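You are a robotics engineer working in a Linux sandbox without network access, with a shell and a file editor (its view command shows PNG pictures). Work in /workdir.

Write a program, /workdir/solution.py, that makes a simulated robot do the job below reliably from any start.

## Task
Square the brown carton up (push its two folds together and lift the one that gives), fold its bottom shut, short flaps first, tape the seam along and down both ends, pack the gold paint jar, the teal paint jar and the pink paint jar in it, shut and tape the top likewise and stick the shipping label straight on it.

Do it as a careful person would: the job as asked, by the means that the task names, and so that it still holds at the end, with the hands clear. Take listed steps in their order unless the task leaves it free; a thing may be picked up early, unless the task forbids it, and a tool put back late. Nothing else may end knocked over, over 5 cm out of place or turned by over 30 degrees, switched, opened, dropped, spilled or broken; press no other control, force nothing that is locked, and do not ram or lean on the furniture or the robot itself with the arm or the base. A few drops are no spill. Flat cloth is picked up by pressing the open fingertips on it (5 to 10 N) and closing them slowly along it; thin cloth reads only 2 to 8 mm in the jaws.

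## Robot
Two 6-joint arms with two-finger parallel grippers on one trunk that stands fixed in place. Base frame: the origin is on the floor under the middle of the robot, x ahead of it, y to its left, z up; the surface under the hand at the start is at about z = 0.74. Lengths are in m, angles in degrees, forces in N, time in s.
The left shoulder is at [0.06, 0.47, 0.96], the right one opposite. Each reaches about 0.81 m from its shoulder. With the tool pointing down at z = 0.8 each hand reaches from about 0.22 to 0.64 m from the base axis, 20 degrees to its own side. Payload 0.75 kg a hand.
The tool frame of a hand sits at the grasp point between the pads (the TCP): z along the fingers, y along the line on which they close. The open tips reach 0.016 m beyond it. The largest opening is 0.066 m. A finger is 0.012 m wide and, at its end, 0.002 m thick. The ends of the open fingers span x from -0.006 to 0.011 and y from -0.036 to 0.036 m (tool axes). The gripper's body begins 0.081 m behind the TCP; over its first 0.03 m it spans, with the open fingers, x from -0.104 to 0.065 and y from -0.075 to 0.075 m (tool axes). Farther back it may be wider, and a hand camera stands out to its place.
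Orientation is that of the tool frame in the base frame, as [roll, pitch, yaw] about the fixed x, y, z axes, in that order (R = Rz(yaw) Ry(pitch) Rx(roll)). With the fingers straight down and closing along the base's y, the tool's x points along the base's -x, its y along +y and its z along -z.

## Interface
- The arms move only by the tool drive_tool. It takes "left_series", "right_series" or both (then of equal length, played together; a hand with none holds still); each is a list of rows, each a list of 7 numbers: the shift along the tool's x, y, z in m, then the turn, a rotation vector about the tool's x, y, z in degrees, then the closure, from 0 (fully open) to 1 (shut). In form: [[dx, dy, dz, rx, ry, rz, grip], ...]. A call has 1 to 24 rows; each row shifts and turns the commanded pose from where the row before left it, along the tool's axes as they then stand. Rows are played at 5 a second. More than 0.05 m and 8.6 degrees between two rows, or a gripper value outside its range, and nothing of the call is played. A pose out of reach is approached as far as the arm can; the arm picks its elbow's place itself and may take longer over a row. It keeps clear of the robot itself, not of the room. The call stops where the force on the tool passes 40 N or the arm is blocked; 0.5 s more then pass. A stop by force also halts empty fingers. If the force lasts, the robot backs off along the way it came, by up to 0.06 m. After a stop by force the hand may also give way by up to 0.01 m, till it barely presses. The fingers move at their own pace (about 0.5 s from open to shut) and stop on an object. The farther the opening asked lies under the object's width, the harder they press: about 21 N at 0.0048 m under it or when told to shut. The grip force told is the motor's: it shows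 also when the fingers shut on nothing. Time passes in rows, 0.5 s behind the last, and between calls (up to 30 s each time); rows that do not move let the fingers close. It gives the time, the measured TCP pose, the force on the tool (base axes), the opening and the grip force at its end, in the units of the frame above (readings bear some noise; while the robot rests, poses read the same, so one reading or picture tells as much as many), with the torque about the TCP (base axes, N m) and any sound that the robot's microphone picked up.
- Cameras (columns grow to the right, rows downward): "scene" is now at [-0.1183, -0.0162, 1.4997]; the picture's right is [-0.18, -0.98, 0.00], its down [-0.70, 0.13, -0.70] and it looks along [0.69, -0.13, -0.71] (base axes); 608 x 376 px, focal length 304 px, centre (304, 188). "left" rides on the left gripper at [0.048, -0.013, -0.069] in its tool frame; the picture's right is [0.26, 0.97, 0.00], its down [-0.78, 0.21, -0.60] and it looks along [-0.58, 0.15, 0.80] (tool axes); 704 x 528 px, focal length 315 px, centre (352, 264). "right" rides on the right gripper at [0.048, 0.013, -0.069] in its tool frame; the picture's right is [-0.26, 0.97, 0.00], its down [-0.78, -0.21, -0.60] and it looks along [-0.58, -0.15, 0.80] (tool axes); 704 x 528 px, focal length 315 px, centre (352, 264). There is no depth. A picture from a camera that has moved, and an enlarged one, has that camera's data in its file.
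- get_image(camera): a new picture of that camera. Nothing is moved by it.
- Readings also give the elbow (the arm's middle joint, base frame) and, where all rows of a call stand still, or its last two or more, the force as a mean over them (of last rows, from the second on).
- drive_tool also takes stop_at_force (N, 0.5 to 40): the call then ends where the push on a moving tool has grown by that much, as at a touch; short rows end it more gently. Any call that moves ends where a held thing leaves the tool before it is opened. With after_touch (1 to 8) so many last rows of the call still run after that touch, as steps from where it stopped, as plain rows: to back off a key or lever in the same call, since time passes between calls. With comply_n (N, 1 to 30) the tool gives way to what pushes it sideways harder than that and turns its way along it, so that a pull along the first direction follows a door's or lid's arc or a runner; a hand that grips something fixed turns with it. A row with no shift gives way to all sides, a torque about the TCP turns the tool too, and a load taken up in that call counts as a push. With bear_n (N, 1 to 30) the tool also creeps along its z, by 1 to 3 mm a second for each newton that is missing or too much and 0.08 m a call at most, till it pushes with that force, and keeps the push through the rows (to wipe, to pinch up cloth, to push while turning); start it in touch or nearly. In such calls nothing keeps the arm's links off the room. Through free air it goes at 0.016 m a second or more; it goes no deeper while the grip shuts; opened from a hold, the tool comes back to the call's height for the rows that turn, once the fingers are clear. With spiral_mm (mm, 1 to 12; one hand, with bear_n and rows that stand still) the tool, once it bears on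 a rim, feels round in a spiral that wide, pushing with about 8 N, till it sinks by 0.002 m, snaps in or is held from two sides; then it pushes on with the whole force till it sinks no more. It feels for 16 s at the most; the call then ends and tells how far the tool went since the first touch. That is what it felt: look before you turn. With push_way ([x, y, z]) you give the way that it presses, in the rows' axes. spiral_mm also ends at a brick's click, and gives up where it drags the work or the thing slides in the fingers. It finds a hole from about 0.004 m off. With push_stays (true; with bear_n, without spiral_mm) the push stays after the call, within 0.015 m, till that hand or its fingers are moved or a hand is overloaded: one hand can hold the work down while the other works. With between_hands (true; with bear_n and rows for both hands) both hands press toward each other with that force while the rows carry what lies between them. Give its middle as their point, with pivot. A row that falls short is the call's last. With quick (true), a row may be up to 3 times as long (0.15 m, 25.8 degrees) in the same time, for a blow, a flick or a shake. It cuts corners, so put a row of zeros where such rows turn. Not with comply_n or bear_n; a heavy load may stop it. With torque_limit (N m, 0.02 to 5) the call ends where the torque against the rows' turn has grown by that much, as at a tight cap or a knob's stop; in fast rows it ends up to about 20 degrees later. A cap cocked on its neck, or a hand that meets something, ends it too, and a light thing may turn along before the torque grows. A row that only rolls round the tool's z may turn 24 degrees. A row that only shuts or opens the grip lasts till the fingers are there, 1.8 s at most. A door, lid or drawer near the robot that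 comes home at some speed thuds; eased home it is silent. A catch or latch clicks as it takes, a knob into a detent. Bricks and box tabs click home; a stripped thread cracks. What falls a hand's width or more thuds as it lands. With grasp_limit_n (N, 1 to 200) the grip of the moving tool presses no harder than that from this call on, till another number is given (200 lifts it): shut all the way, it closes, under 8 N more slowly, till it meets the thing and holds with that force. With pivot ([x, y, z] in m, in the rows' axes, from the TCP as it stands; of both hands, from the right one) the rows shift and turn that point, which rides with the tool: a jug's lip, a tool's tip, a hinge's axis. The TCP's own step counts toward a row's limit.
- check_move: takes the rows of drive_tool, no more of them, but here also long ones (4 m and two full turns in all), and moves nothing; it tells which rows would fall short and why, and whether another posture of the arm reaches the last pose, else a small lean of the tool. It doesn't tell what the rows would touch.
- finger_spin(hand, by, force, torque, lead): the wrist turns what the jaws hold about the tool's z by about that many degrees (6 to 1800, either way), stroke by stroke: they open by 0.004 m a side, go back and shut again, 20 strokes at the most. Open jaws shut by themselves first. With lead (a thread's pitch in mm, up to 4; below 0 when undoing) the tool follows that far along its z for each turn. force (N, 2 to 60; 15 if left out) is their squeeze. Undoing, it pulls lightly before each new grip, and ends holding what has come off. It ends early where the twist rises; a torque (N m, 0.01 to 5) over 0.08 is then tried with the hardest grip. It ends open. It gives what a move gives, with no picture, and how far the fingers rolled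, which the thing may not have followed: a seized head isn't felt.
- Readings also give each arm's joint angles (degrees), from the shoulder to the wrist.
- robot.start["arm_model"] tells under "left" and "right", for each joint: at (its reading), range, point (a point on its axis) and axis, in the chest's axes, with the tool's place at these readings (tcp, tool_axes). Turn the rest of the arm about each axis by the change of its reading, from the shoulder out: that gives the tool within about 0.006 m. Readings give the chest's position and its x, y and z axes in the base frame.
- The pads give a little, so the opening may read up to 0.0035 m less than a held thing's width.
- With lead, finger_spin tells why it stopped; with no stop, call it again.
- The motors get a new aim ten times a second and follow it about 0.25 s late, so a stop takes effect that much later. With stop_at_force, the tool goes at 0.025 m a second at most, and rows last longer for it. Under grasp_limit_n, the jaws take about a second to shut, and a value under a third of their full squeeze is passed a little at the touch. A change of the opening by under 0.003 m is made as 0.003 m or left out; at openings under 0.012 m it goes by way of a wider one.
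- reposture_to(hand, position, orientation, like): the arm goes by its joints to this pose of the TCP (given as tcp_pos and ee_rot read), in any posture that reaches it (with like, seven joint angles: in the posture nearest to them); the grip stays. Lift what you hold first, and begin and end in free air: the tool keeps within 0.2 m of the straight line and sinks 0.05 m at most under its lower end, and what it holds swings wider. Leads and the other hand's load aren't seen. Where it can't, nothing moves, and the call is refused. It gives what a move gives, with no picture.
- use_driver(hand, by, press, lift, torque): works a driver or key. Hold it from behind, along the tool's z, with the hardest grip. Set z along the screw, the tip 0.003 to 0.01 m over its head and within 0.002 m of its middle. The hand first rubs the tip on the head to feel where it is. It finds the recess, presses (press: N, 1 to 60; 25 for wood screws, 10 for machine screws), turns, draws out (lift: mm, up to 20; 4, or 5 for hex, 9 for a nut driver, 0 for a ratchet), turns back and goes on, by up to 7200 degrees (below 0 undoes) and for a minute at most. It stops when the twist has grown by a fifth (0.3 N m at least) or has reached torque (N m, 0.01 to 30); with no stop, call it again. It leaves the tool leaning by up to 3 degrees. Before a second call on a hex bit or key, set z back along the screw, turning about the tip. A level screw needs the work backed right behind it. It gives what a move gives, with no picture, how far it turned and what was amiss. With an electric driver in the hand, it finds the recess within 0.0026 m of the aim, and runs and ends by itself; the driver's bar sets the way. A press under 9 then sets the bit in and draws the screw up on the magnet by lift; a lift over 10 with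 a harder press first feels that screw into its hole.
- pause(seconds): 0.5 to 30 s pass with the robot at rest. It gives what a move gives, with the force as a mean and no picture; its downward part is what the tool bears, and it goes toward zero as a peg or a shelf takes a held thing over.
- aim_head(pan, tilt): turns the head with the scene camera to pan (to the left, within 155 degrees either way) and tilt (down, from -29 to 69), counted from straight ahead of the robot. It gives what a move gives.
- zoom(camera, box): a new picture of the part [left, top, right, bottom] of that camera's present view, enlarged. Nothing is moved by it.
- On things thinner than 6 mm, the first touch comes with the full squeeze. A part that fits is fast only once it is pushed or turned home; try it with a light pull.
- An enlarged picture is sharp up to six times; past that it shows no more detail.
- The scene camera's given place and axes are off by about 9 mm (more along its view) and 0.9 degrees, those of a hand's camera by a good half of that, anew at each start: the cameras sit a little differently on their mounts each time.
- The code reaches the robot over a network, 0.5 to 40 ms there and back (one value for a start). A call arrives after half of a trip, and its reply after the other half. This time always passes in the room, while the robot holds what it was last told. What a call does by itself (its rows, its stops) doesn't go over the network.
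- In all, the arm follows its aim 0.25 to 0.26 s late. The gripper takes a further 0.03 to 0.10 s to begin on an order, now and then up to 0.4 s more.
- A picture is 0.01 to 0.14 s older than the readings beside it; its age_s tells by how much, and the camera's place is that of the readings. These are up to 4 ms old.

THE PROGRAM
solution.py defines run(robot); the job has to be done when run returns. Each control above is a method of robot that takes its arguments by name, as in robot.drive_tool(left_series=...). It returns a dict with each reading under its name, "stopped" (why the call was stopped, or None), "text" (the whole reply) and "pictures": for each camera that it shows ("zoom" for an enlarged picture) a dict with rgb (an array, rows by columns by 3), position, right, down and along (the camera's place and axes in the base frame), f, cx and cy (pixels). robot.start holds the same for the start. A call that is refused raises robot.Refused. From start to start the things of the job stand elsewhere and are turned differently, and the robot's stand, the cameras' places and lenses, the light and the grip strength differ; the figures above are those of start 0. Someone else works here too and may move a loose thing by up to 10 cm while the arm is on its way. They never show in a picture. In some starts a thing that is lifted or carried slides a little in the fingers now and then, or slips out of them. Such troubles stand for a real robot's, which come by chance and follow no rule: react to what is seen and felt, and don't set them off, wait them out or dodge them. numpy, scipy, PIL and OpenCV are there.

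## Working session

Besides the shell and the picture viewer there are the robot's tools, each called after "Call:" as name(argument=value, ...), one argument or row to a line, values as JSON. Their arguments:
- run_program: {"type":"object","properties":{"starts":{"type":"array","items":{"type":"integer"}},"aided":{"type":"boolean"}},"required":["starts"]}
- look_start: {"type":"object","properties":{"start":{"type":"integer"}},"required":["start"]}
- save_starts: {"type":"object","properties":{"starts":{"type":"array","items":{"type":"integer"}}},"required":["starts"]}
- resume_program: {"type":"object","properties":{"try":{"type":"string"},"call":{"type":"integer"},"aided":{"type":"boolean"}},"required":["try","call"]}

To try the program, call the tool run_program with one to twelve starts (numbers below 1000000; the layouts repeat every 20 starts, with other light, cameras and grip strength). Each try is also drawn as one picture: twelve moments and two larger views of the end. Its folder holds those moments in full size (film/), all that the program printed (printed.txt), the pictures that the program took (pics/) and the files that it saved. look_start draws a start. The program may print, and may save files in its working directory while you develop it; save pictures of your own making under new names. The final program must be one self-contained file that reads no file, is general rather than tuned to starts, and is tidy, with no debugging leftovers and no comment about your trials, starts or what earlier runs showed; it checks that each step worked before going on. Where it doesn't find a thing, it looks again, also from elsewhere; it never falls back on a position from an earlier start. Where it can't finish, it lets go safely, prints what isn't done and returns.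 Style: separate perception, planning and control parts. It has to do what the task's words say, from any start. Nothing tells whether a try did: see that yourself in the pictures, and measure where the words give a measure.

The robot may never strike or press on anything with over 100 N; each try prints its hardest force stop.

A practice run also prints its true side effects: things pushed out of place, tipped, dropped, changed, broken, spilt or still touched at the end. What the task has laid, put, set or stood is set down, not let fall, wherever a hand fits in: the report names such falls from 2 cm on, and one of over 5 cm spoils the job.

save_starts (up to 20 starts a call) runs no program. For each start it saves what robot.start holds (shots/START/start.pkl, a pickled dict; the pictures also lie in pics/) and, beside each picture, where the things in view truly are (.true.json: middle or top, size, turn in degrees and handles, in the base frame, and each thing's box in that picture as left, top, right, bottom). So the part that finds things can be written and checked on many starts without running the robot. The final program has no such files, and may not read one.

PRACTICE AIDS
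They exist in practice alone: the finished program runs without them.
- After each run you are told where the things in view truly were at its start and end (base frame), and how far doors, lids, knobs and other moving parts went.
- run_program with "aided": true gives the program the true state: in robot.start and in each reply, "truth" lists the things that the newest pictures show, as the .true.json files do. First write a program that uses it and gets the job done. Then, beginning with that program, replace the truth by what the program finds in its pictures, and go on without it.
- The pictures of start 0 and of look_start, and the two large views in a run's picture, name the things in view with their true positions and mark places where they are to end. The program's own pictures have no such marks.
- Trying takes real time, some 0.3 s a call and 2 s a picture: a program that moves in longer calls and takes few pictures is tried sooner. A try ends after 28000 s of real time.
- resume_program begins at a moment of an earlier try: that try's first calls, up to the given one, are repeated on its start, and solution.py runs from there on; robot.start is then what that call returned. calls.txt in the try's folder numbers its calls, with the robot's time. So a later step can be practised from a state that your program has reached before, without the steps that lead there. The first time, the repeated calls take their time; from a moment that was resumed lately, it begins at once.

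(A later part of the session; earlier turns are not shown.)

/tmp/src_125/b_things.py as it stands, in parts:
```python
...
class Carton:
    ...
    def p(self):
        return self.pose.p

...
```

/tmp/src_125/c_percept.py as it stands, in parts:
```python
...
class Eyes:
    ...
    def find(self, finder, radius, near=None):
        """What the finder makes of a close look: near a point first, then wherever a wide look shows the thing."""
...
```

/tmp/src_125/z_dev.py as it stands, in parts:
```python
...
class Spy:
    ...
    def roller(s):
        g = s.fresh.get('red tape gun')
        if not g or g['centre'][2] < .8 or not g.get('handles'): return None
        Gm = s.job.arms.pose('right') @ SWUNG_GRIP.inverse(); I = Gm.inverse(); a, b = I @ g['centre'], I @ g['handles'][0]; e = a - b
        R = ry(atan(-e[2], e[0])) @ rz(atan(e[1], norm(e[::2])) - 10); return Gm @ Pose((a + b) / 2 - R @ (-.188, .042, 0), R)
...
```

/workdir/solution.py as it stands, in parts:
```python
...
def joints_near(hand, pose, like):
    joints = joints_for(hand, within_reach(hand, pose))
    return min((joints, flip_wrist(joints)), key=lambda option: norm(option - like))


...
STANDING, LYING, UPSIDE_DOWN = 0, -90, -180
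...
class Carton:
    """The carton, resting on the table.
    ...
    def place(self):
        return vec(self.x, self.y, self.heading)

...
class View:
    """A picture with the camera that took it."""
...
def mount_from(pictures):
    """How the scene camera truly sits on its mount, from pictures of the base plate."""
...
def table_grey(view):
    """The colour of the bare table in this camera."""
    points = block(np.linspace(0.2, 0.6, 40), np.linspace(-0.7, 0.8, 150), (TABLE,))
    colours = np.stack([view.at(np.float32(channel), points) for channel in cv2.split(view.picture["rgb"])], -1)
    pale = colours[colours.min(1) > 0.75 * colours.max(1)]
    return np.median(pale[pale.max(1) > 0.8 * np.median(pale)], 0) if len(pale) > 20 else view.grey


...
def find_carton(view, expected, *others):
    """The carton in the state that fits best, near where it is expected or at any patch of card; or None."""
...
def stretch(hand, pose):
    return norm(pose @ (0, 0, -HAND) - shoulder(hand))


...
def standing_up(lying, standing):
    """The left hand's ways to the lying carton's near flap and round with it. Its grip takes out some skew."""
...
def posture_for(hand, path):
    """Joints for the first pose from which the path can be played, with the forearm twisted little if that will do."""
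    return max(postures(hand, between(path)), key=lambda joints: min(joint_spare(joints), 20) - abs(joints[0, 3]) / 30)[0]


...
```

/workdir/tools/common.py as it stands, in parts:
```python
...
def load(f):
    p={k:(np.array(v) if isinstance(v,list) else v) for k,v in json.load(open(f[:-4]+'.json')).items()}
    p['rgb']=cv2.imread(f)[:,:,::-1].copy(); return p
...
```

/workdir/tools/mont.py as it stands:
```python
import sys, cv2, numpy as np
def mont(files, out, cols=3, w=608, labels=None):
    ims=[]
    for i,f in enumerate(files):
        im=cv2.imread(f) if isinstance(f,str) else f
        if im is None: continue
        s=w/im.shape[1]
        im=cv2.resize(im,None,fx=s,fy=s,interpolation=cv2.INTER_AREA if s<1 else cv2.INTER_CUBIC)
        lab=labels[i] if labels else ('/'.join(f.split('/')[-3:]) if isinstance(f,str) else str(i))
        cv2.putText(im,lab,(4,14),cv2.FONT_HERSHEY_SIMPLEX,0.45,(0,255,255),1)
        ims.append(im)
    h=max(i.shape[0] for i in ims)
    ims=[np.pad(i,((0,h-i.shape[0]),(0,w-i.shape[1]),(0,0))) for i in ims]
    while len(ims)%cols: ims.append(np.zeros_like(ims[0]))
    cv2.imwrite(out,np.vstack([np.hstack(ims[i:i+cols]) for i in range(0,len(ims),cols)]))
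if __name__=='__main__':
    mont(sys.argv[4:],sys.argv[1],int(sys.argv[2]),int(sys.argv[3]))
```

View /tmp/m176.png

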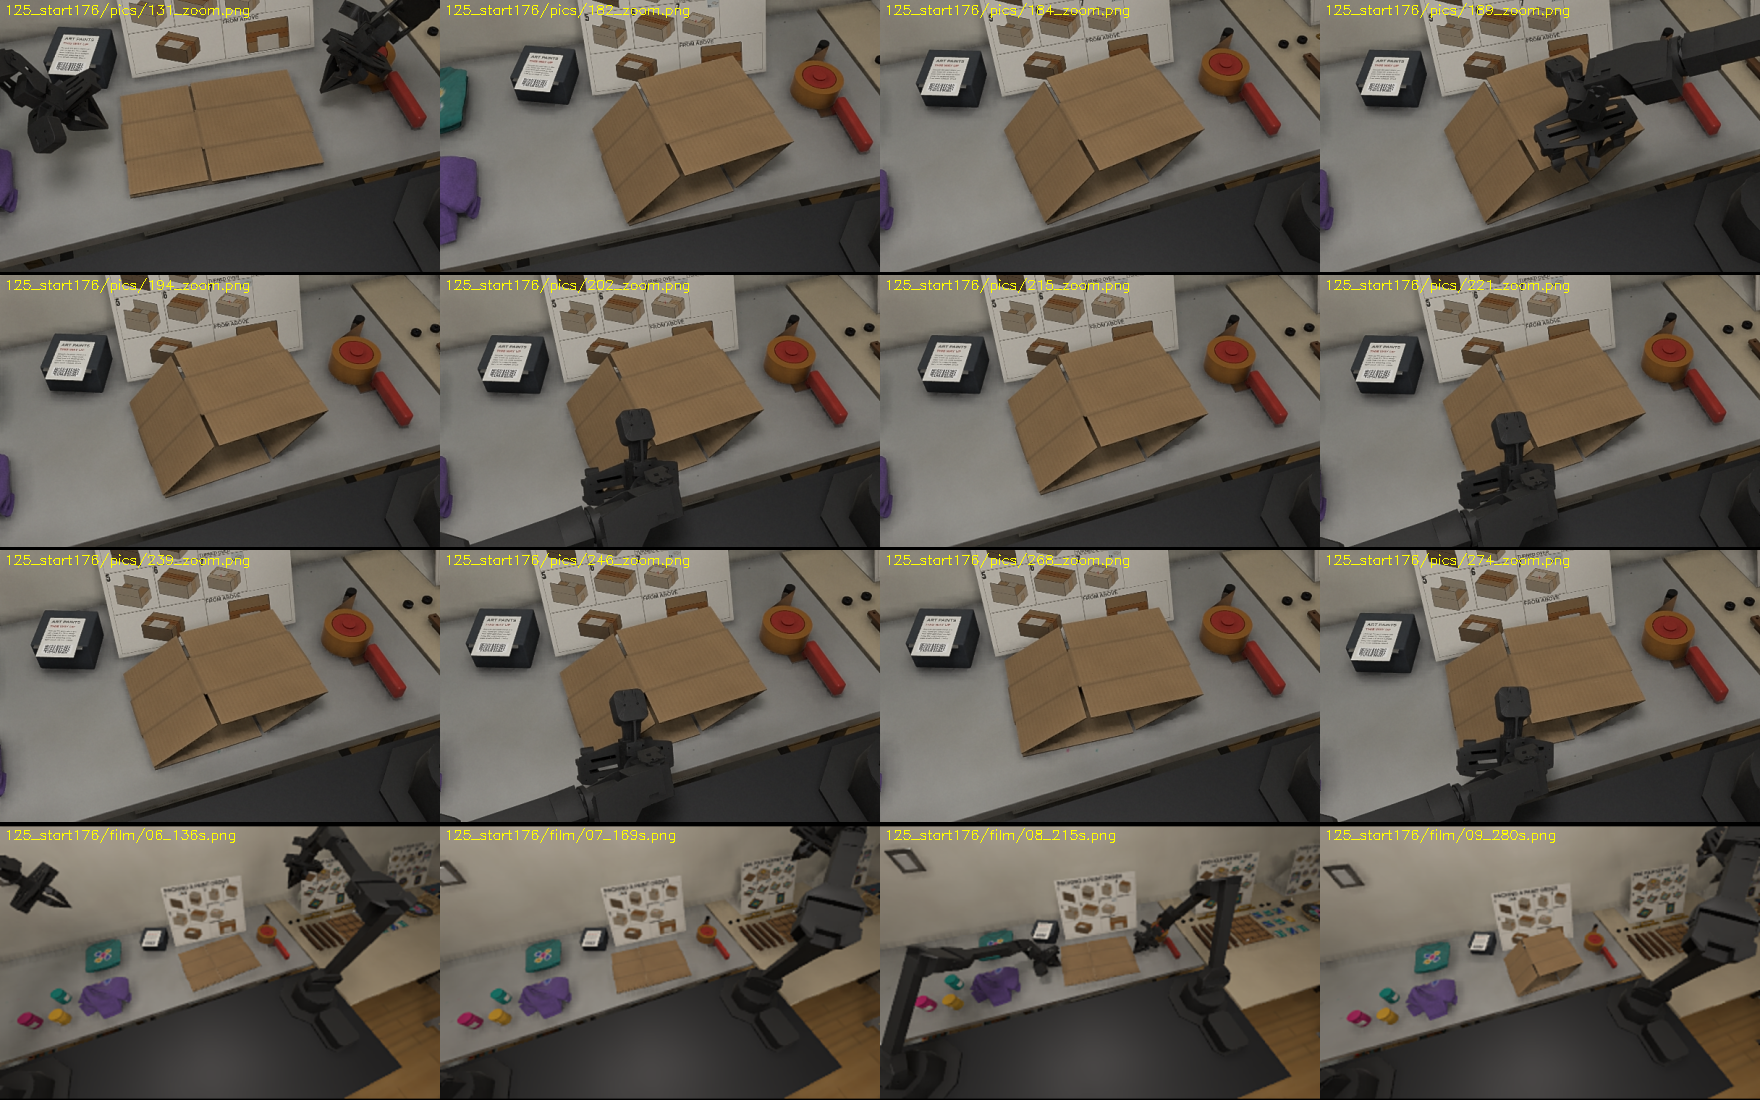

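View /tmp/m177.png

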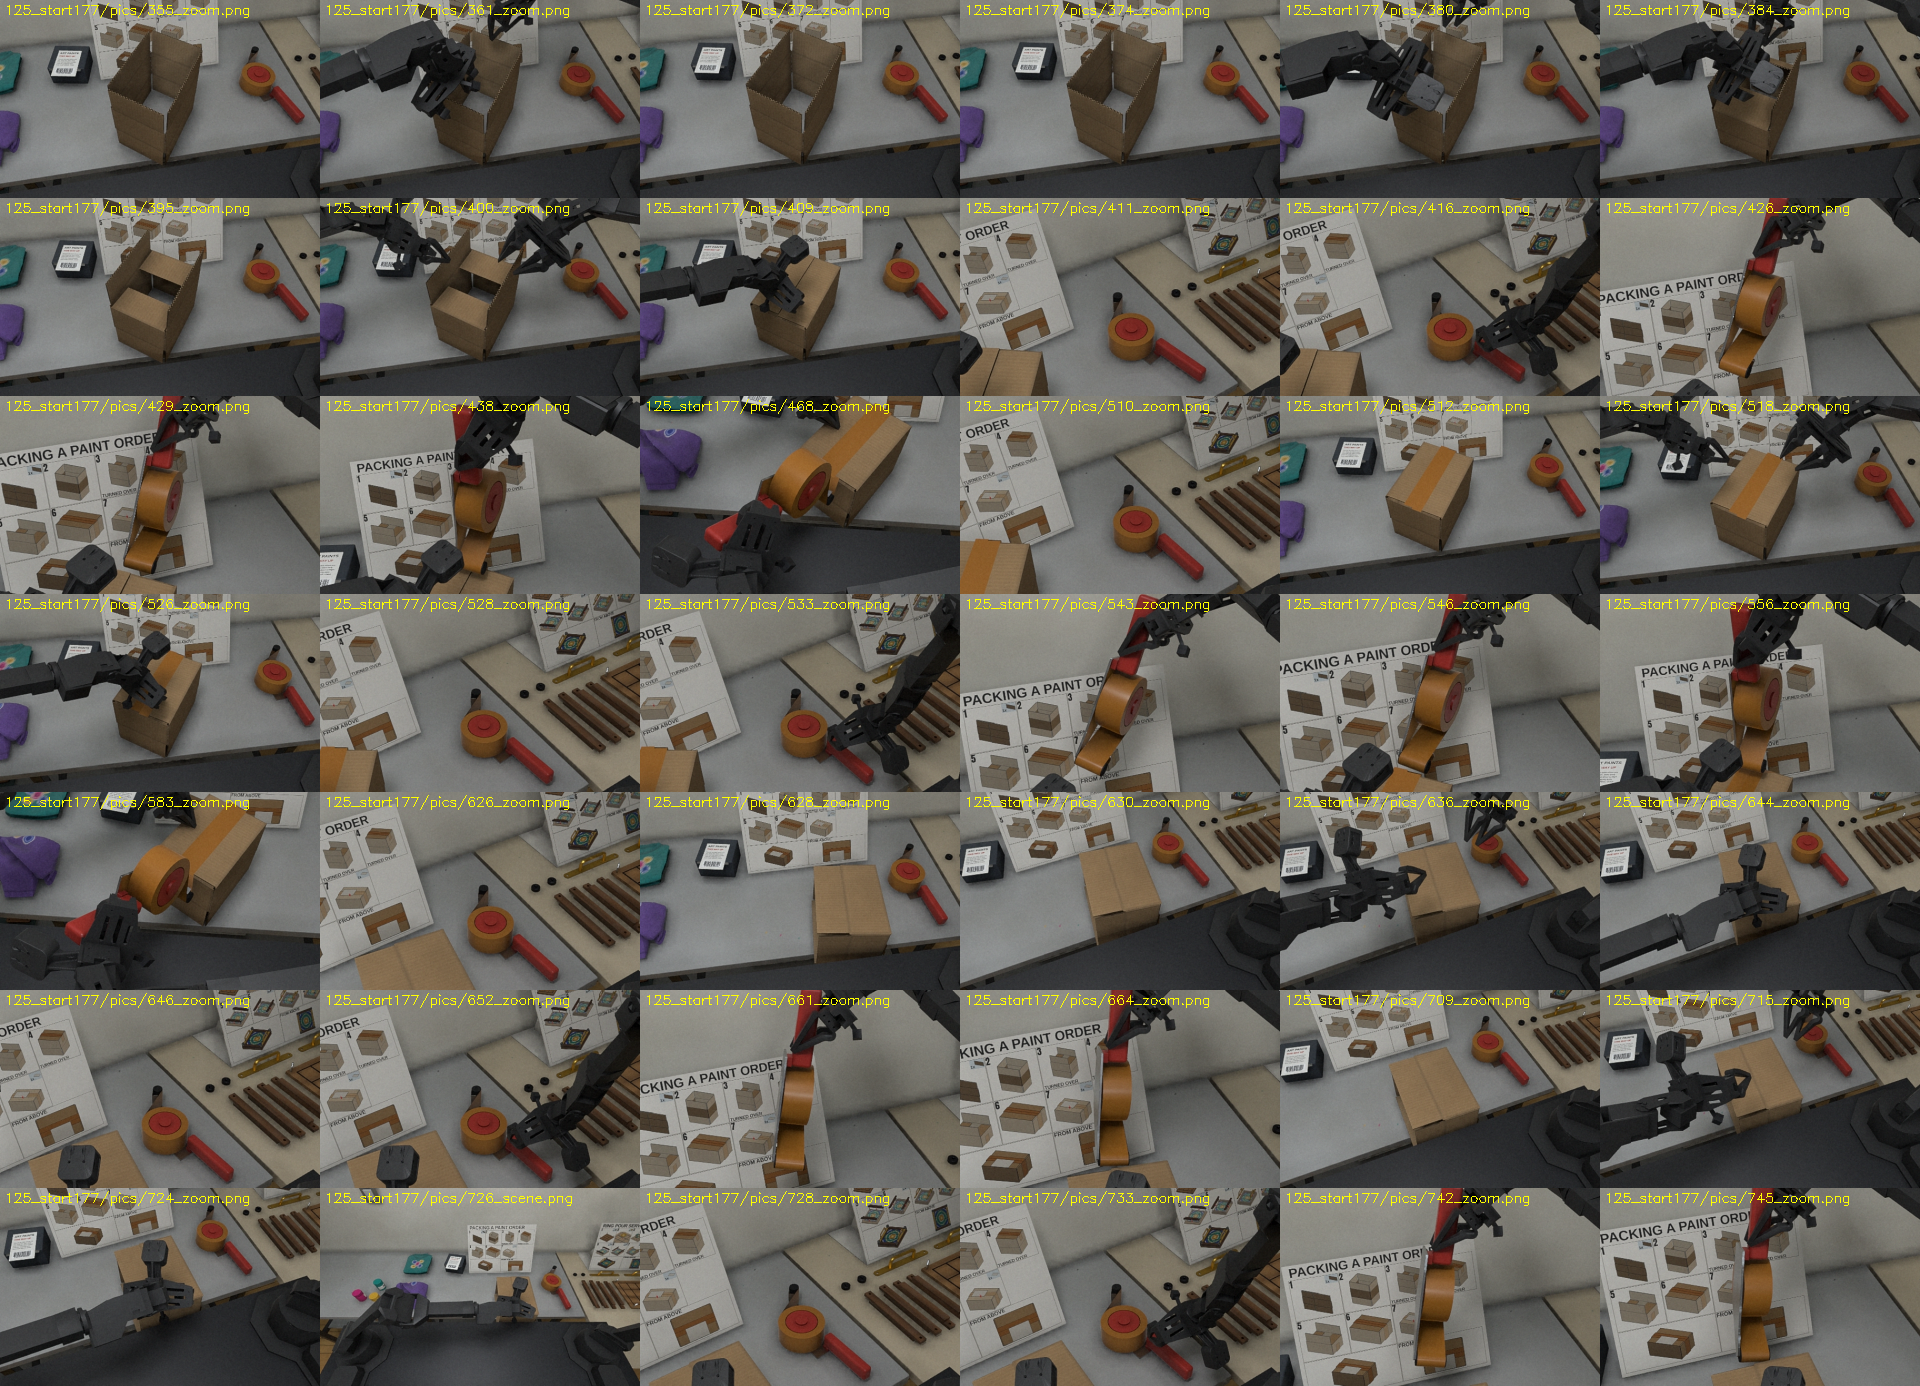

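```bash
cd /workdir; python3 - <<'E'
import re, glob
for f in sorted(glob.glob('runs/11[27]_start*/log.txt')):
    L = open(f).read().split('\n')
    idx = [i for i, l in enumerate(L) if l.startswith('>> saw grip')]
    for i in idx:
        m = re.search(r'roller \[(-?\d+) (-?\d+) (-?\d+)\]( ERR \[[^]]*\])?', L[i])
        if int(m[1]) > -100: continue
        n = 0; last = ''
        for l in L[i+1:i+40]:
            if '!!' in l and 'rip' in l: break
            if re.match(r'#\d+ roll', l): n += 1; last = l
        g = re.search(r'(e\[[^]]*\]).*(F\[[^]]*\]).*?(roller.*)?$', last)
        print(f[5:8], f[14:-8], re.search(r'grip (\[.*?\]) pitch(\d+)', L[i]).groups(), m[0], 'calls', n, g[1], g[2], last[last.find('roller'):] if 'roller' in last else '')
E
python3 tools/mont.py /tmp/m.png 3 608 runs/125_start177/pics/{468,583,512}_zoom.png runs/121_start168/pics/308_zoom.png runs/121_start171/pics/473_zoom.png runs/125_start177/pics/628_zoom.png
```

```text
112 100 ('[-199 31 -4]', '50') roller [-131 0 8] ERR [2 3 -4] calls 2 e[-10 3 -11] F[-5 3 -9] roller[-124 4 -24] lean65 side-0
112 100 ('[-201 32 -2]', '48') roller [-128 -6 6] ERR [4 4 -7] calls 3 e[-13 2 -8] F[-4 1 -4] roller[-125 -1 -10] lean66 side-1
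112 112 ('[-197 34 -5]', '51') roller [-137 4 8] ERR [5 3 -5] calls 2 e[-9 2 -11] F[-9 22 -6] roller[-125 -1 -23] lean66 side1
112 112 ('[-193 32 -5]', '51') roller [-141 -3 15] ERR [2 -1 0] calls 2 e[-9 0 -7] F[-7 21 -8] roller[-125 -2 -17] lean65 side1
112 117 ('[-196 36 -14]', '47') roller [-154 -29 19] ERR [-1 -11 29] calls 3 e[-11 3 -7] F[-5 9 -4] roller[-125 6 -37] lean57 side3
112 117 ('[-205 37 -12]', '47') roller [-155 -39 18] ERR [0 -19 26] calls 7 e[-3 0 -6] F[-5 6 0] roller[-125 3 -36] lean58 side2
112 121 ('[-188 35 -10]', '52') roller [-152 -9 12] ERR [-3 -3 4] calls 2 e[-10 2 -11] F[-7 18 -7] roller[-125 2 -22] lean65 side-1
112 121 ('[-192 35 -11]', '50') roller [-149 -8 12] ERR [-1 -1 5] calls 2 e[-12 0 -8] F[-6 20 -9] roller[-125 -3 -19] lean64 side-0
112 123 ('[-175 34 -7]', '45') roller [-177 14 26] ERR [-8 1 -13] calls 2 e[-11 1 -10] F[-9 17 -8] roller[-126 0 -8] lean70 side-2
112 123 ('[-164 34 -8]', '43') roller [-155 -7 16] ERR [-11 1 -8] calls 6 e[-15 3 -4] F[-10 16 -9] roller[-125 -4 -9] lean70 side-1
112 123 ('[-164 34 -8]', '43') roller [-154 -1 13] ERR [-9 -1 -5] calls 2 e[-9 2 -7] F[-7 14 -10] roller[-124 1 -4] lean70 side-2
112 127 ('[-206 34 -7]', '49') roller [-129 -16 4] ERR [5 -3 3] calls 2 e[-10 1 -9] F[-10 18 -6] roller[-124 6 -22] lean63 side2
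112 127 ('[-205 33 -7]', '47') roller [-127 -23 9] ERR [6 -2 4] calls 3 e[-11 0 -7] F[-4 0 -1] roller[-124 -1 -20] lean61 side-1
112 66 ('[-182 32 -7]', '48') roller [-156 -1 20] ERR [0 -10 1] calls 4 e[-12 0 -14] F[-3 -12 -3] roller[-126 -8 -36] lean61 side-3
112 66 ('[-187 34 -7]', '53') roller [-156 12 19] ERR [1 2 -1] calls 3 e[-10 3 -6] F[-5 7 -1] roller[-125 1 -27] lean62 side0
112 66 ('[-184 35 -7]', '52') roller [-156 7 19] ERR [1 0 -3] calls 3 e[-11 3 -10] F[-6 2 -1] roller[-125 0 -27] lean62 side-1
112 73 ('[-196 32 -6]', '50') roller [-133 3 11] ERR [3 2 -7] calls 2 e[-10 2 -8] F[-10 19 -6] roller[-125 -2 -17] lean67 side1
112 73 ('[-194 32 -3]', '48') roller [-139 -5 9] ERR [0 -2 -9] calls 2 e[-9 2 -8] F[-8 16 -8] roller[-125 2 -5] lean68 side3
112 83 ('[-191 32 -4]', '55') roller [-157 20 22] ERR [-1 4 -13] calls 2 e[-11 2 -10] F[-10 20 -6] roller[-124 -5 -17] lean70 side-2
112 83 ('[-184 33 -5]', '49') roller [-157 8 16] ERR [-1 -1 -10] calls 2 e[-9 2 -8] F[-10 15 -8] roller[-124 -2 -6] lean70 side1
112 89 ('[-195 31 -1]', '36') roller [-131 -7 5] ERR [2 0 -3] calls 2 e[-10 3 -12] F[-9 22 -7] roller[-125 0 -16] lean67 side-1
112 89 ('[-194 30 -1]', '38') roller [-128 -3 11] ERR [-1 2 -5] calls 2 e[-8 2 -10] F[-9 17 -10] roller[-124 -1 -11] lean68 side0
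112 99 ('[-197 33 -11]', '50') roller [-153 1 13] ERR [0 -8 -9] calls 3 e[-13 2 -6] F[-7 10 -1] roller[-126 9 -14] lean65 side2
112 99 ('[-193 33 -10]', '49') roller [-158 -4 20] ERR [-4 -7 -7] calls 6 e[-9 0 -1] F[-9 16 -8] roller[-126 1 -15] lean66 side2
112 99 ('[-195 34 -11]', '49') roller [-156 -4 17] ERR [-4 -6 -10] calls 6 e[-9 0 -3] F[-8 14 -9] roller[-125 3 -10] lean68 side2
117 123 ('[-179 34 -6]', '51') roller [-168 12 26] ERR [-6 1 -16] calls 2 e[-11 1 -8] F[-8 13 -7] roller[-124 -1 -5] lean70 side-2
117 123 ('[-172 34 -10]', '47') roller [-168 -5 21] ERR [-6 1 -11] calls 6 e[-12 3 -6] F[-9 19 -9] roller[-125 -3 -5] lean70 side0
117 142 ('[-202 33 -8]', '50') roller [-132 -10 7] ERR [2 -3 4] calls 2 e[-9 3 -10] F[-10 24 -5] roller[-125 5 -30] lean62 side1
117 142 ('[-203 33 -7]', '46') roller [-126 -17 7] ERR [3 -2 2] calls 2 e[-8 2 -8] F[-7 16 -8] roller[-124 1 -13] lean65 side1
117 144 ('[-197 35 -11]', '49') roller [-138 -12 11] ERR [1 -4 5] calls 2 e[-12 3 -10] F[-10 23 -6] roller[-124 5 -22] lean65 side1
117 144 ('[-200 35 -9]', '46') roller [-136 -19 4] ERR [1 -4 3] calls 2 e[-10 2 -10] F[-9 20 -8] roller[-125 3 -10] lean66 side2
117 147 ('[-206 33 -7]', '50') roller [-129 -21 5] ERR [6 0 4] calls 2 e[-9 3 -9] F[-9 17 -7] roller[-125 0 -17] lean64 side1
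117 147 ('[-203 32 -8]', '46') roller [-127 -25 8] ERR [5 -2 6] calls 2 e[-8 1 -8] F[-9 19 -8] roller[-126 4 -15] lean63 side2
117 148 ('[-179 34 -9]', '49') roller [-155 -3 14] ERR [-3 -6 1] calls 2 e[-8 2 -7] F[-8 17 -7] roller[-125 3 -11] lean67 side2
117 148 ('[-180 34 -7]', '44') roller [-153 -16 16] ERR [0 -8 1] calls 2 e[-9 1 -8] F[-7 16 -9] roller[-125 9 -2] lean67 side4
117 151 ('[-194 33 -7]', '47') roller [-134 -21 8] ERR [6 -8 0] calls 3 e[-10 1 -7] F[1 -17 -5] roller[-126 6 -15] lean61 side5
117 151 ('[-193 32 -6]', '46') roller [-134 -23 10] ERR [5 -7 1] calls 3 e[-8 1 -6] F[-6 7 -1] roller[-124 2 -5] lean63 side1
117 154 ('[-186 31 -8]', '36') roller [-146 -9 14] ERR [-4 -1 2] calls 2 e[-12 4 -9] F[-10 19 -7] roller[-125 2 -17] lean65 side-0
117 154 ('[-187 31 -5]', '37') roller [-142 -2 11] ERR [-3 0 -1] calls 2 e[-9 3 -7] F[-10 17 -9] roller[-124 -2 -12] lean66 side-0
117 155 ('[-202 35 -7]', '50') roller [-139 -17 11] ERR [4 -5 10] calls 2 e[-10 3 -7] F[0 -15 -3] roller[-125 8 -21] lean63 side2
117 155 ('[-199 35 -9]', '44') roller [-142 -32 15] ERR [3 -14 12] calls 12 e[-11 1 -7] F[-5 0 -1] roller[-124 7 -41] lean60 side0
117 159 ('[-197 34 -12]', '50') roller [-149 3 12] ERR [0 -4 -13] calls 2 e[-9 2 -10] F[-9 24 -5] roller[-125 4 -20] lean65 side1
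117 159 ('[-192 34 -10]', '49') roller [-152 0 13] ERR [0 -5 -9] calls 2 e[-13 3 -1] F[-8 12 -5] roller[-125 -4 1] lean68 side0
117 160 ('[-197 33 -10]', '50') roller [-139 -3 8] ERR [-1 -2 -2] calls 2 e[-12 1 -8] F[0 -12 -3] roller[-126 13 -24] lean62 side2
117 160 ('[-198 33 -5]', '47') roller [-132 -12 8] ERR [4 0 -5] calls 2 e[-10 1 -9] F[-8 20 -8] roller[-124 -4 -9] lean65 side-1
117 66 ('[-188 35 -7]', '50') roller [-151 5 15] ERR [3 -2 -5] calls 3 e[-8 2 -9] F[-4 5 -2] roller[-125 -3 -26] lean62 side-1
117 66 ('[-187 35 -5]', '49') roller [-155 2 14] ERR [4 -1 -5] calls 3 e[-8 2 -9] F[-2 -2 -1] roller[-125 5 -20] lean63 side1
```

View /tmp/m.png

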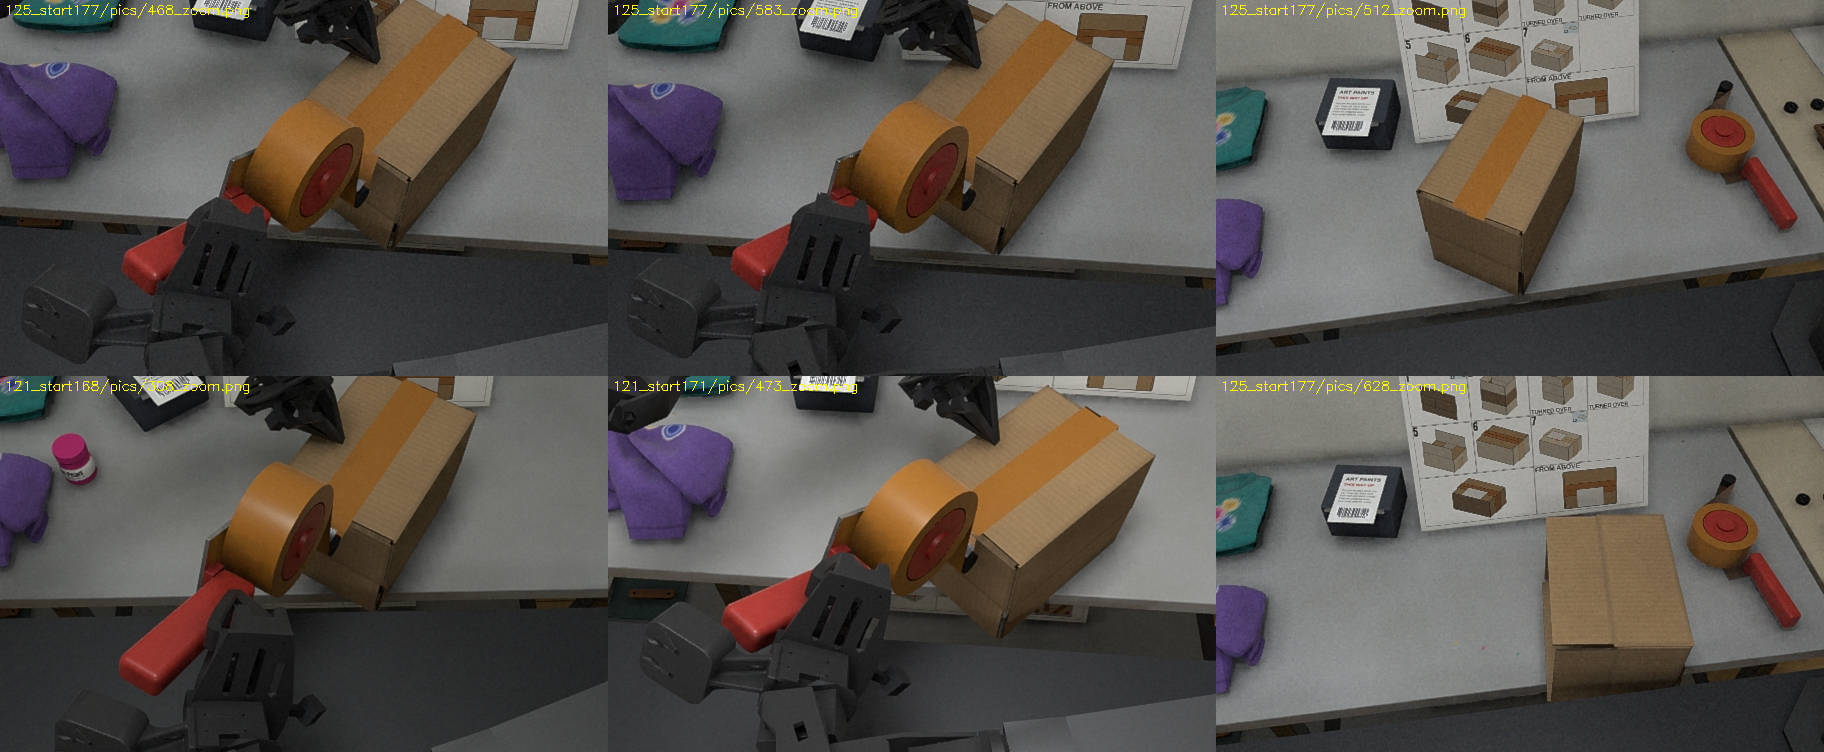

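```bash
cd /workdir; python3 - <<'E'
import re, glob
for f, which in (('117_start155', 1), ('112_start117', 1), ('112_start99', 1), ('117_start123', 1), ('112_start66', 0), ('117_start151', 0)):
    L = open(f'runs/{f}/log.txt').read().split('\n')
    idx = [i for i, l in enumerate(L) if l.startswith('>> saw grip') and int(re.search(r'roller \[(-?\d+)', l)[1]) < -100]
    i = idx[which]; print(f, L[i])
    for l in L[i+1:i+26]:
        if 'shut_and' in l: break
        if '!!' in l: print('   ', l[l.find('!!'):][:40]); continue
        g = re.search(r'p(\[[^]]*\]) (e\[[^]]*\]).*(F\[[^]]*\])', l); c = re.search(r'C\[.*?\] hrt\[.*?\]', l)
        if g: print('   ', g[1], g[2], g[3], c[0] if c else '', l[l.find('roller'):] if 'roller' in l else '')
E
```

```text
117_start155 >> saw grip [-199 35 -9] pitch44 roller [-142 -32 15] ERR [3 -14 12] grip27.2
    [133 84 955] e[-2 -1 -8] F[-1 2 0]  roller[-142 10 -3] lean64 side4
    [148 74 952] e[-9 1 -9] F[-7 17 -8]  roller[-126 17 -9] lean63 side5
    [152 75 955] e[-12 2 -5] F[-5 5 -1]  roller[-126 17 -9] lean62 side5
    [158 75 954] e[-13 3 -5] F[-5 2 0] C[376 -106 790] hrt[53 0 0] roller[-123 15 -13] lean60 side3
    [134 83 945] e[-1 -1 -6] F[-2 2 0] C[377 -106 790] hrt[53 0 0] roller[-159 2 -34] lean56 side1
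    [155 73 939] e[-1 0 -10] F[-4 17 -9]  roller[-132 5 -35] lean58 side1
    [159 72 939] e[-5 0 -9] F[-2 -5 -1]  roller[-124 6 -31] lean60 side1
    [160 72 940] e[-12 0 -8] F[-5 3 -2] C[378 -107 790] hrt[53 0 0] roller[-124 8 -31] lean60 side1
    [135 84 933] e[-1 -1 -6] F[0 1 0]  roller[-161 -2 -47] lean56 side-0
    [155 72 926] e[-1 -2 -12] F[-4 17 -10]  roller[-132 -1 -49] lean58 side-1
    [161 71 927] e[-3 -1 -9] F[0 -1 -1]  roller[-125 4 -44] lean59 side-0
    [161 73 929] e[-11 1 -7] F[-5 0 -1] C[379 -107 790] hrt[53 0 0] roller[-124 7 -41] lean60 side0
    !!  heard: rip
    [135 83 926] e[-1 -1 -7] F[-1 -1 0] C[378 -108 790] hrt[53 0 0] roller[-163 -1 -56] lean55 side-0
    [162 73 910] e[-12 3 -8] F[-8 14 -7]  roller[-124 8 -60] lean60 side0
    [162 74 898] e[-12 3 -5] F[-4 -4 0] C[379 -108 790] hrt[53 0 0] roller[-125 11 -72] lean60 side1
    [163 75 892] e[-11 5 2] F[-3 -14 7]  roller[-124 12 -77] lean60 side1
    [163 75 892] e[-11 5 14] F[-3 -11 6]  roller[-123 13 -76] lean60 side1
    !!  right hand out of reach, approached 
    [163 75 892] e[-11 5 14] F[-5 -9 6]  roller[-123 13 -76] lean60 side1
    !!  right hand out of reach, approached 
    [163 75 892] e[-11 5 14] F[-4 -9 6]  roller[-123 13 -76] lean60 side1
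    !!  right hand out of reach, approached 
    [163 76 892] e[-11 5 14] F[-4 -9 6]  roller[-123 13 -76] lean60 side1
    !!  right hand out of reach, approached 
112_start117 >> saw grip [-205 37 -12] pitch47 roller [-155 -39 18] ERR [0 -19 26] grip28.7
    [140 88 967] e[-2 1 -8] F[-1 5 -1] C[386 -107 790] hrt[52 0 0] roller[-140 12 -11] lean62 side6
    [156 77 965] e[-7 1 -9] F[-8 21 -8]  roller[-126 15 -20] lean59 side7
    [159 78 963] e[-11 3 -10] F[-4 -6 -2]  roller[-126 17 -26] lean58 side7
    [168 77 963] e[-10 2 -8] F[-5 6 -2] C[391 -111 790] hrt[53 0 0] roller[-124 6 -27] lean58 side2
    [141 87 956] e[0 -1 -8] F[-2 4 0] C[391 -112 790] hrt[53 0 0] roller[-161 -2 -43] lean55 side2
    [161 75 952] e[-1 -1 -9] F[-3 19 -8]  roller[-131 -1 -39] lean58 side2
    [166 75 954] e[-3 0 -6] F[-5 6 0]  roller[-125 3 -36] lean58 side2
    !!  heard: rip
    [142 86 945] e[0 -1 -6] F[-1 2 0]  roller[-160 -6 -54] lean55 side1
    [166 75 934] e[-6 1 -9] F[-6 19 -9]  roller[-124 3 -56] lean58 side2
    [166 74 923] e[-6 1 -5] F[-5 7 0]  roller[-124 3 -69] lean58 side2
    !!  heard: snap, rip
    [234 21 1089] e[1 1 -8] F[1 16 0]  roller[-198 2 29] lean12 side3
    !!  heard: snap
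    [247 11 1100] e[0 0 -7] F[3 15 -1]  roller[-200 7 42] lean7 side4
    [498 -174 1147] e[1 -2 -8] F[-15 -5 -14]  roller[37 11 115] lean-15 side3
112_start99 >> saw grip [-193 33 -10] pitch49 roller [-158 -4 20] ERR [-4 -7 -7] grip23.9
    [119 52 944] e[-2 -3 -3] F[-1 3 -1]  roller[-136 2 7] lean69 side2
    [140 45 944] e[-2 -1 -1] F[-4 15 -7]  roller[-110 8 14] lean71 side3
    [148 44 942] e[-2 -3 -3] F[-1 2 0]  roller[-100 9 16] lean73 side2
    [157 43 941] e[-1 -4 -3] F[-1 3 -2]  roller[-90 13 21] lean75 side2
    [119 52 932] e[-1 -4 -2] F[-1 3 0]  roller[-135 1 -4] lean69 side2
    [133 46 932] e[-9 0 -1] F[-9 16 -8]  roller[-126 1 -15] lean66 side2
    !!  heard: rip
    [119 53 914] e[-2 -2 -3] F[-1 2 -1]  roller[-143 -3 -35] lean65 side1
    [135 45 912] e[-10 0 -3] F[-8 16 -9] C[377 -107 790] hrt[59 0 0] roller[-125 -2 -37] lean65 side1
    !!  heard: rip
    [137 44 898] e[-8 0 -2] F[-4 4 0]  roller[-124 -5 -50] lean65 side-1
    !!  heard: snap, rip
    [209 1 1082] e[-3 -2 -2] F[0 14 0] C[377 -108 790] hrt[59 0 0] roller[-171 2 45] lean19 side2
    !!  heard: snap
    [224 -8 1091] e[-1 -2 -4] F[0 14 -1]  roller[-173 2 52] lean13 side2
    [490 -160 1139] e[2 -2 -5] F[-14 -5 -14]  roller[60 3 102] lean-8 side-0
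117_start123 >> saw grip [-172 34 -10] pitch47 roller [-168 -5 21] ERR [-6 1 -11] grip32.7
    [128 68 935] e[-2 -1 -9] F[-1 2 -2] C[341 -121 790] hrt[49 0 0] roller[-135 3 10] lean71 side1
    [149 56 932] e[-1 -1 -10] F[-4 15 -8]  roller[-107 3 15] lean73 side1
    [157 54 932] e[-1 -2 -10] F[-2 6 -4]  roller[-98 9 20] lean75 side1
    [165 53 931] e[-1 -1 -12] F[0 -2 -1]  roller[-88 11 27] lean78 side1
    [128 68 923] e[-2 -1 -8] F[-1 1 -1]  roller[-135 -1 -2] lean71 side1
    [138 60 924] e[-12 3 -6] F[-9 19 -9]  roller[-125 -3 -5] lean70 side0
    !!  heard: rip
    [127 69 905] e[-3 -1 -8] F[-2 2 -1]  roller[-140 -10 -25] lean69 side-2
    [140 58 906] e[-12 3 -6] F[-9 16 -9] C[341 -121 790] hrt[50 0 0] roller[-125 -10 -27] lean68 side-2
    !!  heard: rip
    [140 56 891] e[-12 1 -6] F[-5 -6 0] C[343 -123 790] hrt[50 0 0] roller[-125 -8 -40] lean69 side-2
    !!  heard: rip
    [142 58 885] e[-11 3 1] F[-4 -10 5]  roller[-126 -8 -44] lean70 side-3
    [142 58 885] e[-11 3 13] F[-3 -10 4]  roller[-126 -8 -44] lean70 side-3
    !!  right hand out of reach, approached 
    [142 58 885] e[-11 3 13] F[-3 -9 5]  roller[-125 -7 -44] lean70 side-3
    !!  right hand out of reach, approached 
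    [142 58 885] e[-10 3 13] F[-4 -8 4]  roller[-125 -7 -44] lean70 side-3
    !!  right hand out of reach, approached 
    [142 58 885] e[-10 3 13] F[-4 -7 4] C[343 -123 790] hrt[50 0 0] roller[-125 -7 -44] lean70 side-2
    !!  right hand out of reach, approached 
    [208 13 1051] e[6 3 -15] F[-1 14 -3]  roller[-155 -2 32] lean25 side-5
    [217 3 1061] e[5 1 -14] F[0 14 -2]  roller[-156 -8 38] lean20 side-5
    [445 -185 1122] e[4 1 -2] F[-10 -3 -10]  roller[71 -15 90] lean-3 side-8
    !!  heard: snap
112_start66 >> saw grip [-182 32 -7] pitch48 roller [-156 -1 20] ERR [0 -10 1] grip22.4
    [48 114 997] e[-1 -1 -13] F[-3 6 0]  roller[-140 4 -16] lean67 side4
    [65 107 997] e[-7 -1 -12] F[-12 21 -7]  roller[-126 4 -22] lean65 side4
    [72 110 998] e[-8 0 -10] F[-5 4 0]  roller[-126 -2 -27] lean62 side0
    [76 111 994] e[-12 0 -14] F[-3 -12 -3]  roller[-126 -8 -36] lean61 side-3
    !!  heard: rip
    [48 113 993] e[-1 -1 -10] F[-2 3 -1]  roller[-162 -22 -48] lean56 side-4
    [77 111 978] e[-14 1 -12] F[-12 20 -7]  roller[-127 -7 -54] lean60 side-2
    [79 111 967] e[-12 1 -8] F[-7 5 1] C[321 0 864] hrt[67 0 0] roller[-127 -7 -65] lean60 side-3
    [79 111 954] e[-12 1 -8] F[-7 4 1]  roller[-126 -7 -77] lean61 side-3
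    [80 110 943] e[-11 0 -7] F[-7 3 0] C[321 0 864] hrt[68 0 0] roller[-127 -5 -90] lean60 side-2
    [117 87 1118] e[-3 0 -12] F[-3 19 2]  roller[-186 -3 15] lean22 side1
    [152 76 1139] e[-2 2 -16] F[-1 2 -9]  roller[-192 -6 29] lean9 side-1
    !!  heard: snap
    [423 -53 1199] e[1 1 -7] F[-13 -10 -14]  roller[49 -9 89] lean-8 side3
117_start151 >> saw grip [-194 33 -7] pitch47 roller [-134 -21 8] ERR [6 -8 0] grip20.0
    [125 101 1016] e[-3 -2 -8] F[4 -17 -4]  roller[-143 -3 -4] lean63 side8
    [143 96 1011] e[-9 -1 -10] F[-8 19 -7]  roller[-126 0 -11] lean63 side6
    [151 99 1012] e[-10 1 -7] F[1 -17 -5]  roller[-126 6 -15] lean61 side5
    !!  heard: rip
    [126 101 1002] e[-2 -2 -10] F[1 -6 -2]  roller[-154 -1 -33] lean57 side8
    [153 99 994] e[-12 0 -7] F[-2 -12 -3]  roller[-126 3 -35] lean60 side4
    !!  heard: rip
    [154 100 979] e[-11 1 -7] F[-6 7 1]  roller[-124 6 -47] lean61 side5
    !!  heard: rip
    [154 99 966] e[-11 0 -7] F[-6 5 0] C[362 -87 864] hrt[48 0 0] roller[-126 6 -62] lean60 side4
    [155 99 954] e[-10 0 -7] F[-5 6 0]  roller[-126 6 -75] lean60 side4
    [200 55 1138] e[-3 0 -9] F[0 20 3]  roller[-184 -5 40] lean17 side2
    !!  heard: snap
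    [226 37 1158] e[-3 0 -9] F[1 18 4]  roller[-178 0 57] lean9 side2
    [462 -160 1211] e[1 -2 -6] F[-14 -6 -16]  roller[44 10 126] lean-15 side3
```

```bash
cd /workdir; cat > /tmp/t.py <<'E'
import json
from PIL import Image
exec(open('solution.py').read())
def pic(f):
    d = json.load(open(f + '.json')); d['rgb'] = np.array(Image.open(f + '.png').convert('RGB')); return d
D = 'runs/125_start176/pics/'
print(json.load(open(D + '194_zoom.json')).keys())
mount = mount_from([pic(D + f'{k:03d}_scene') for k in (6, 8, 10, 12)])
grey = table_grey(View(pic(D + '014_scene')))
for n in ('131', '182', '194', '215', '239', '268'):
    v = View(pic(D + n + '_zoom'), mount, grey)
    c = find_carton(v, Carton(.43, -.18, 0, LYING, 88. if n == '131' else 40.))
    if c is None: continue
    w = standing_up(c, c)
    print(n, c.place.round(3), round(c.skew), [round(stretch('left', p), 3) for p in w[0] + w[1][:2]], [p.p.round(3) for p in w[0][1:]], np.round(posture_for('left', w[0])), np.round(joints_near('left', w[0][2], posture_for('left', w[0]))))
E
python3 /tmp/t.py; grep -h -A3 "^=== 5" runs/117_*/log.txt | grep "saw carton" | cut -c1-70; for f in 117_start155 112_start117; do grep -B14 "saw grip.*roller \[-1[0-9][0-9]" runs/$f/log.txt | tail -15 | sed -E 's/\|r p\[[^]]*\]//; s/\|\|.*roller/roller/' | cut -c1-130; done
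```

```text
dict_keys(['position', 'right', 'down', 'along', 'f', 'cx', 'cy', 'age_s'])
131 [ 0.419 -0.178 -4.875] 88 [0.614, 0.607, 0.578, 0.568, 0.591] [array([ 0.283, -0.105,  0.758]), array([ 0.329, -0.067,  0.756])] [ 84.  76.  27. -48.  83.  82.] [ 78.  68.  46. -51.  72.  86.]
182 [ 0.401 -0.201  6.75 ] 43 [0.667, 0.659, 0.631, 0.633, 0.639] [array([ 0.25 , -0.134,  0.842]), array([ 0.29 , -0.101,  0.811])] [ 86.  68.  27. -46.  99.  85.] [ 82.  72.  27. -46.  93.  85.]
194 [ 0.43  -0.205  4.125] 42 [0.66, 0.653, 0.629, 0.631, 0.637] [array([ 0.282, -0.131,  0.842]), array([ 0.323, -0.1  ,  0.811])] [ 84.  68.  27. -47.  95.  81.] [ 79.  72.  27. -47.  89.  81.]
215 [ 0.433 -0.212  3.   ] 50 [0.668, 0.66, 0.633, 0.634, 0.643] [array([ 0.287, -0.141,  0.831]), array([ 0.328, -0.107,  0.804])] [ 84.  69.  27. -47.  94.  81.] [ 78.  73.  27. -48.  87.  81.]
239 [ 0.434 -0.212  1.5  ] 49 [0.659, 0.652, 0.627, 0.628, 0.637] [array([ 0.29 , -0.137,  0.832]), array([ 0.332, -0.104,  0.805])] [ 83.  69.  27. -47.  92.  80.] [ 78.  73.  27. -48.  86.  79.]
268 [ 0.446 -0.218 -5.25 ] 53 [0.636, 0.63, 0.612, 0.611, 0.621] [array([ 0.312, -0.129,  0.826]), array([ 0.358, -0.1  ,  0.801])] [ 82.  69.  27. -48.  86.  75.] [ 76.  73.  27. -49.  79.  74.]
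>> saw carton [384 -33] h-8.9 roll-90 sk36.2 fl0 ERR [1 1 1] h-0.2 sk-
>> saw carton [362 -180] h-5.6 roll-90 sk38.5 fl0 ERR [0 0 1] h-0.5 sk
>> saw carton [356 -139] h3.1 roll-90 sk35.1 fl0 ERR [0 1 1] h0.1 sk-2
>> saw carton [362 -195] h-7.4 roll-90 sk34.0 fl0 ERR [0 2 1] h-0.6 sk
>> saw carton [405 -63] h-8.4 roll-90 sk35.5 fl0 ERR [1 1 1] h-0.2 sk-
>> saw carton [399 -31] h2.2 roll-90 sk34.8 fl0 ERR [-9 0 2] h-0.2 sk-
>> saw carton [430 -93] h-10.8 roll-90 sk41.9 fl0 ERR [-1 2 1] h-0.7 s
>> saw carton [361 -136] h-7.4 roll-90 sk39.6 fl0 ERR [-4 1 2] h-0.8 s
>> saw carton [400 -185] h-10.9 roll-90 sk36.6 fl0 ERR [-1 -1 1] h-0.6
>> saw carton [411 -194] h-10.5 roll-90 sk38.1 fl0 ERR [-1 -4 0] h-0.1
>> saw carton [367 -204] h-13.6 roll-90 sk41.1 fl0 ERR [-1 -2 1] h-0.5
>> saw carton [387 -190] h-10.9 roll-90 sk36.2 fl0 ERR [-1 -1 1] h-0.1
#554 tape_top:2049 |l p[408 -51 851] e[-2 2 -2] F[-5 6 3] w0.0  roller[-32 -10 14] lean6 side-3
#555 tape_top:2049 |l p[408 -52 851] e[-1 1 -1] F[2 0 4] w0.0  roller[-32 -10 14] lean6 side-3
#556 tape_top:2049 |l p[408 -52 850] e[-1 1 0] F[3 -2 5] w0.0  roller[-32 -11 14] lean6 side-3
#557 tape_top:2049 |l p[408 -53 849] e[-1 0 2] F[1 -1 5] w0.0  roller[-32 -9 14] lean5 side-3
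#558 tape_top:2049 |l p[408 -53 849] e[-1 0 4] F[-4 4 6] w0.0 roller[-34 -11 14] lean5 side-3
#559 tape_top:2049 |l p[408 -54 849] e[-1 -1 6] F[-5 4 8] w0.0  roller[-35 -11 14] lean5 side-3
#560 tape_top:2049 |l p[408 -54 849] e[-1 -1 8] F[-4 6 9] w0.0  roller[-33 -10 14] lean6 side-3
#561 roll:1994  e[0 -2 5] F[-5 -10 -5] w21.6  roller[-69 -12 14] lean5 side-4
#561 !!  heard: rip
#562 roll:1994  e[2 -1 5] F[-3 -10 -2] w21.6  roller[-104 -11 14] lean5 side-4
#562 !!  heard: rip
#563 roll:1994  e[-2 0 -4] F[2 -14 -7] w21.6  roller[-144 -24 20] lean40 side-5
#564 roll:1994  e[-2 0 -6] F[4 -17 -4] w21.6  roller[-147 -21 4] lean61 side-4
#566 see_grip:1634 zoom scene
>> saw grip [-199 35 -9] pitch44 roller [-142 -32 15] ERR [3 -14 12] grip27.2
#511 tape_top:2042 |l p[417 -57 858] e[0 1 -2] F[0 1 3] w0.0  roller[-43 -13 14] lean3 side-1
#512 tape_top:2042 |l p[416 -57 856] e[0 1 -2] F[3 -2 3] w0.0 roller[-43 -13 14] lean3 side-1
#513 tape_top:2042 |l p[416 -57 855] e[0 0 -1] F[-1 1 4] w0.0  roller[-43 -13 14] lean3 side-1
#514 tape_top:2042 |l p[417 -57 855] e[0 0 1] F[0 1 4] w0.0  roller[-43 -13 14] lean3 side-1
#515 tape_top:2042 |l p[417 -58 855] e[0 0 3] F[-6 6 7] w0.0  roller[-45 -14 14] lean3 side-2
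#516 tape_top:2042 |l p[417 -58 855] e[0 -1 5] F[-2 4 8] w0.0  roller[-45 -14 14] lean3 side-2
#517 tape_top:2042 |l p[417 -59 855] e[1 -1 8] F[-2 2 8] w0.0  roller[-44 -16 14] lean3 side-2
#518 roll:1987  e[1 -3 8] F[-4 -10 -4] w21.8  roller[-80 -14 14] lean3 side-2
#518 !!  heard: rip
#519 roll:1987  e[-1 1 -2] F[-4 -8 -7] w21.8  roller[-122 -20 3] lean3 side-3
#519 !!  heard: rip
#520 roll:1987  e[-2 1 -6] F[0 -17 -9] w21.8  roller[-157 -33 15] lean33 side-5
#521 roll:1987  e[-1 0 -5] F[4 -13 -4] w21.8  roller[-158 -29 -6] lean58 side-2
#523 see_grip:1632 zoom scene
>> saw grip [-205 37 -12] pitch47 roller [-155 -39 18] ERR [0 -19 26] grip28.7
```

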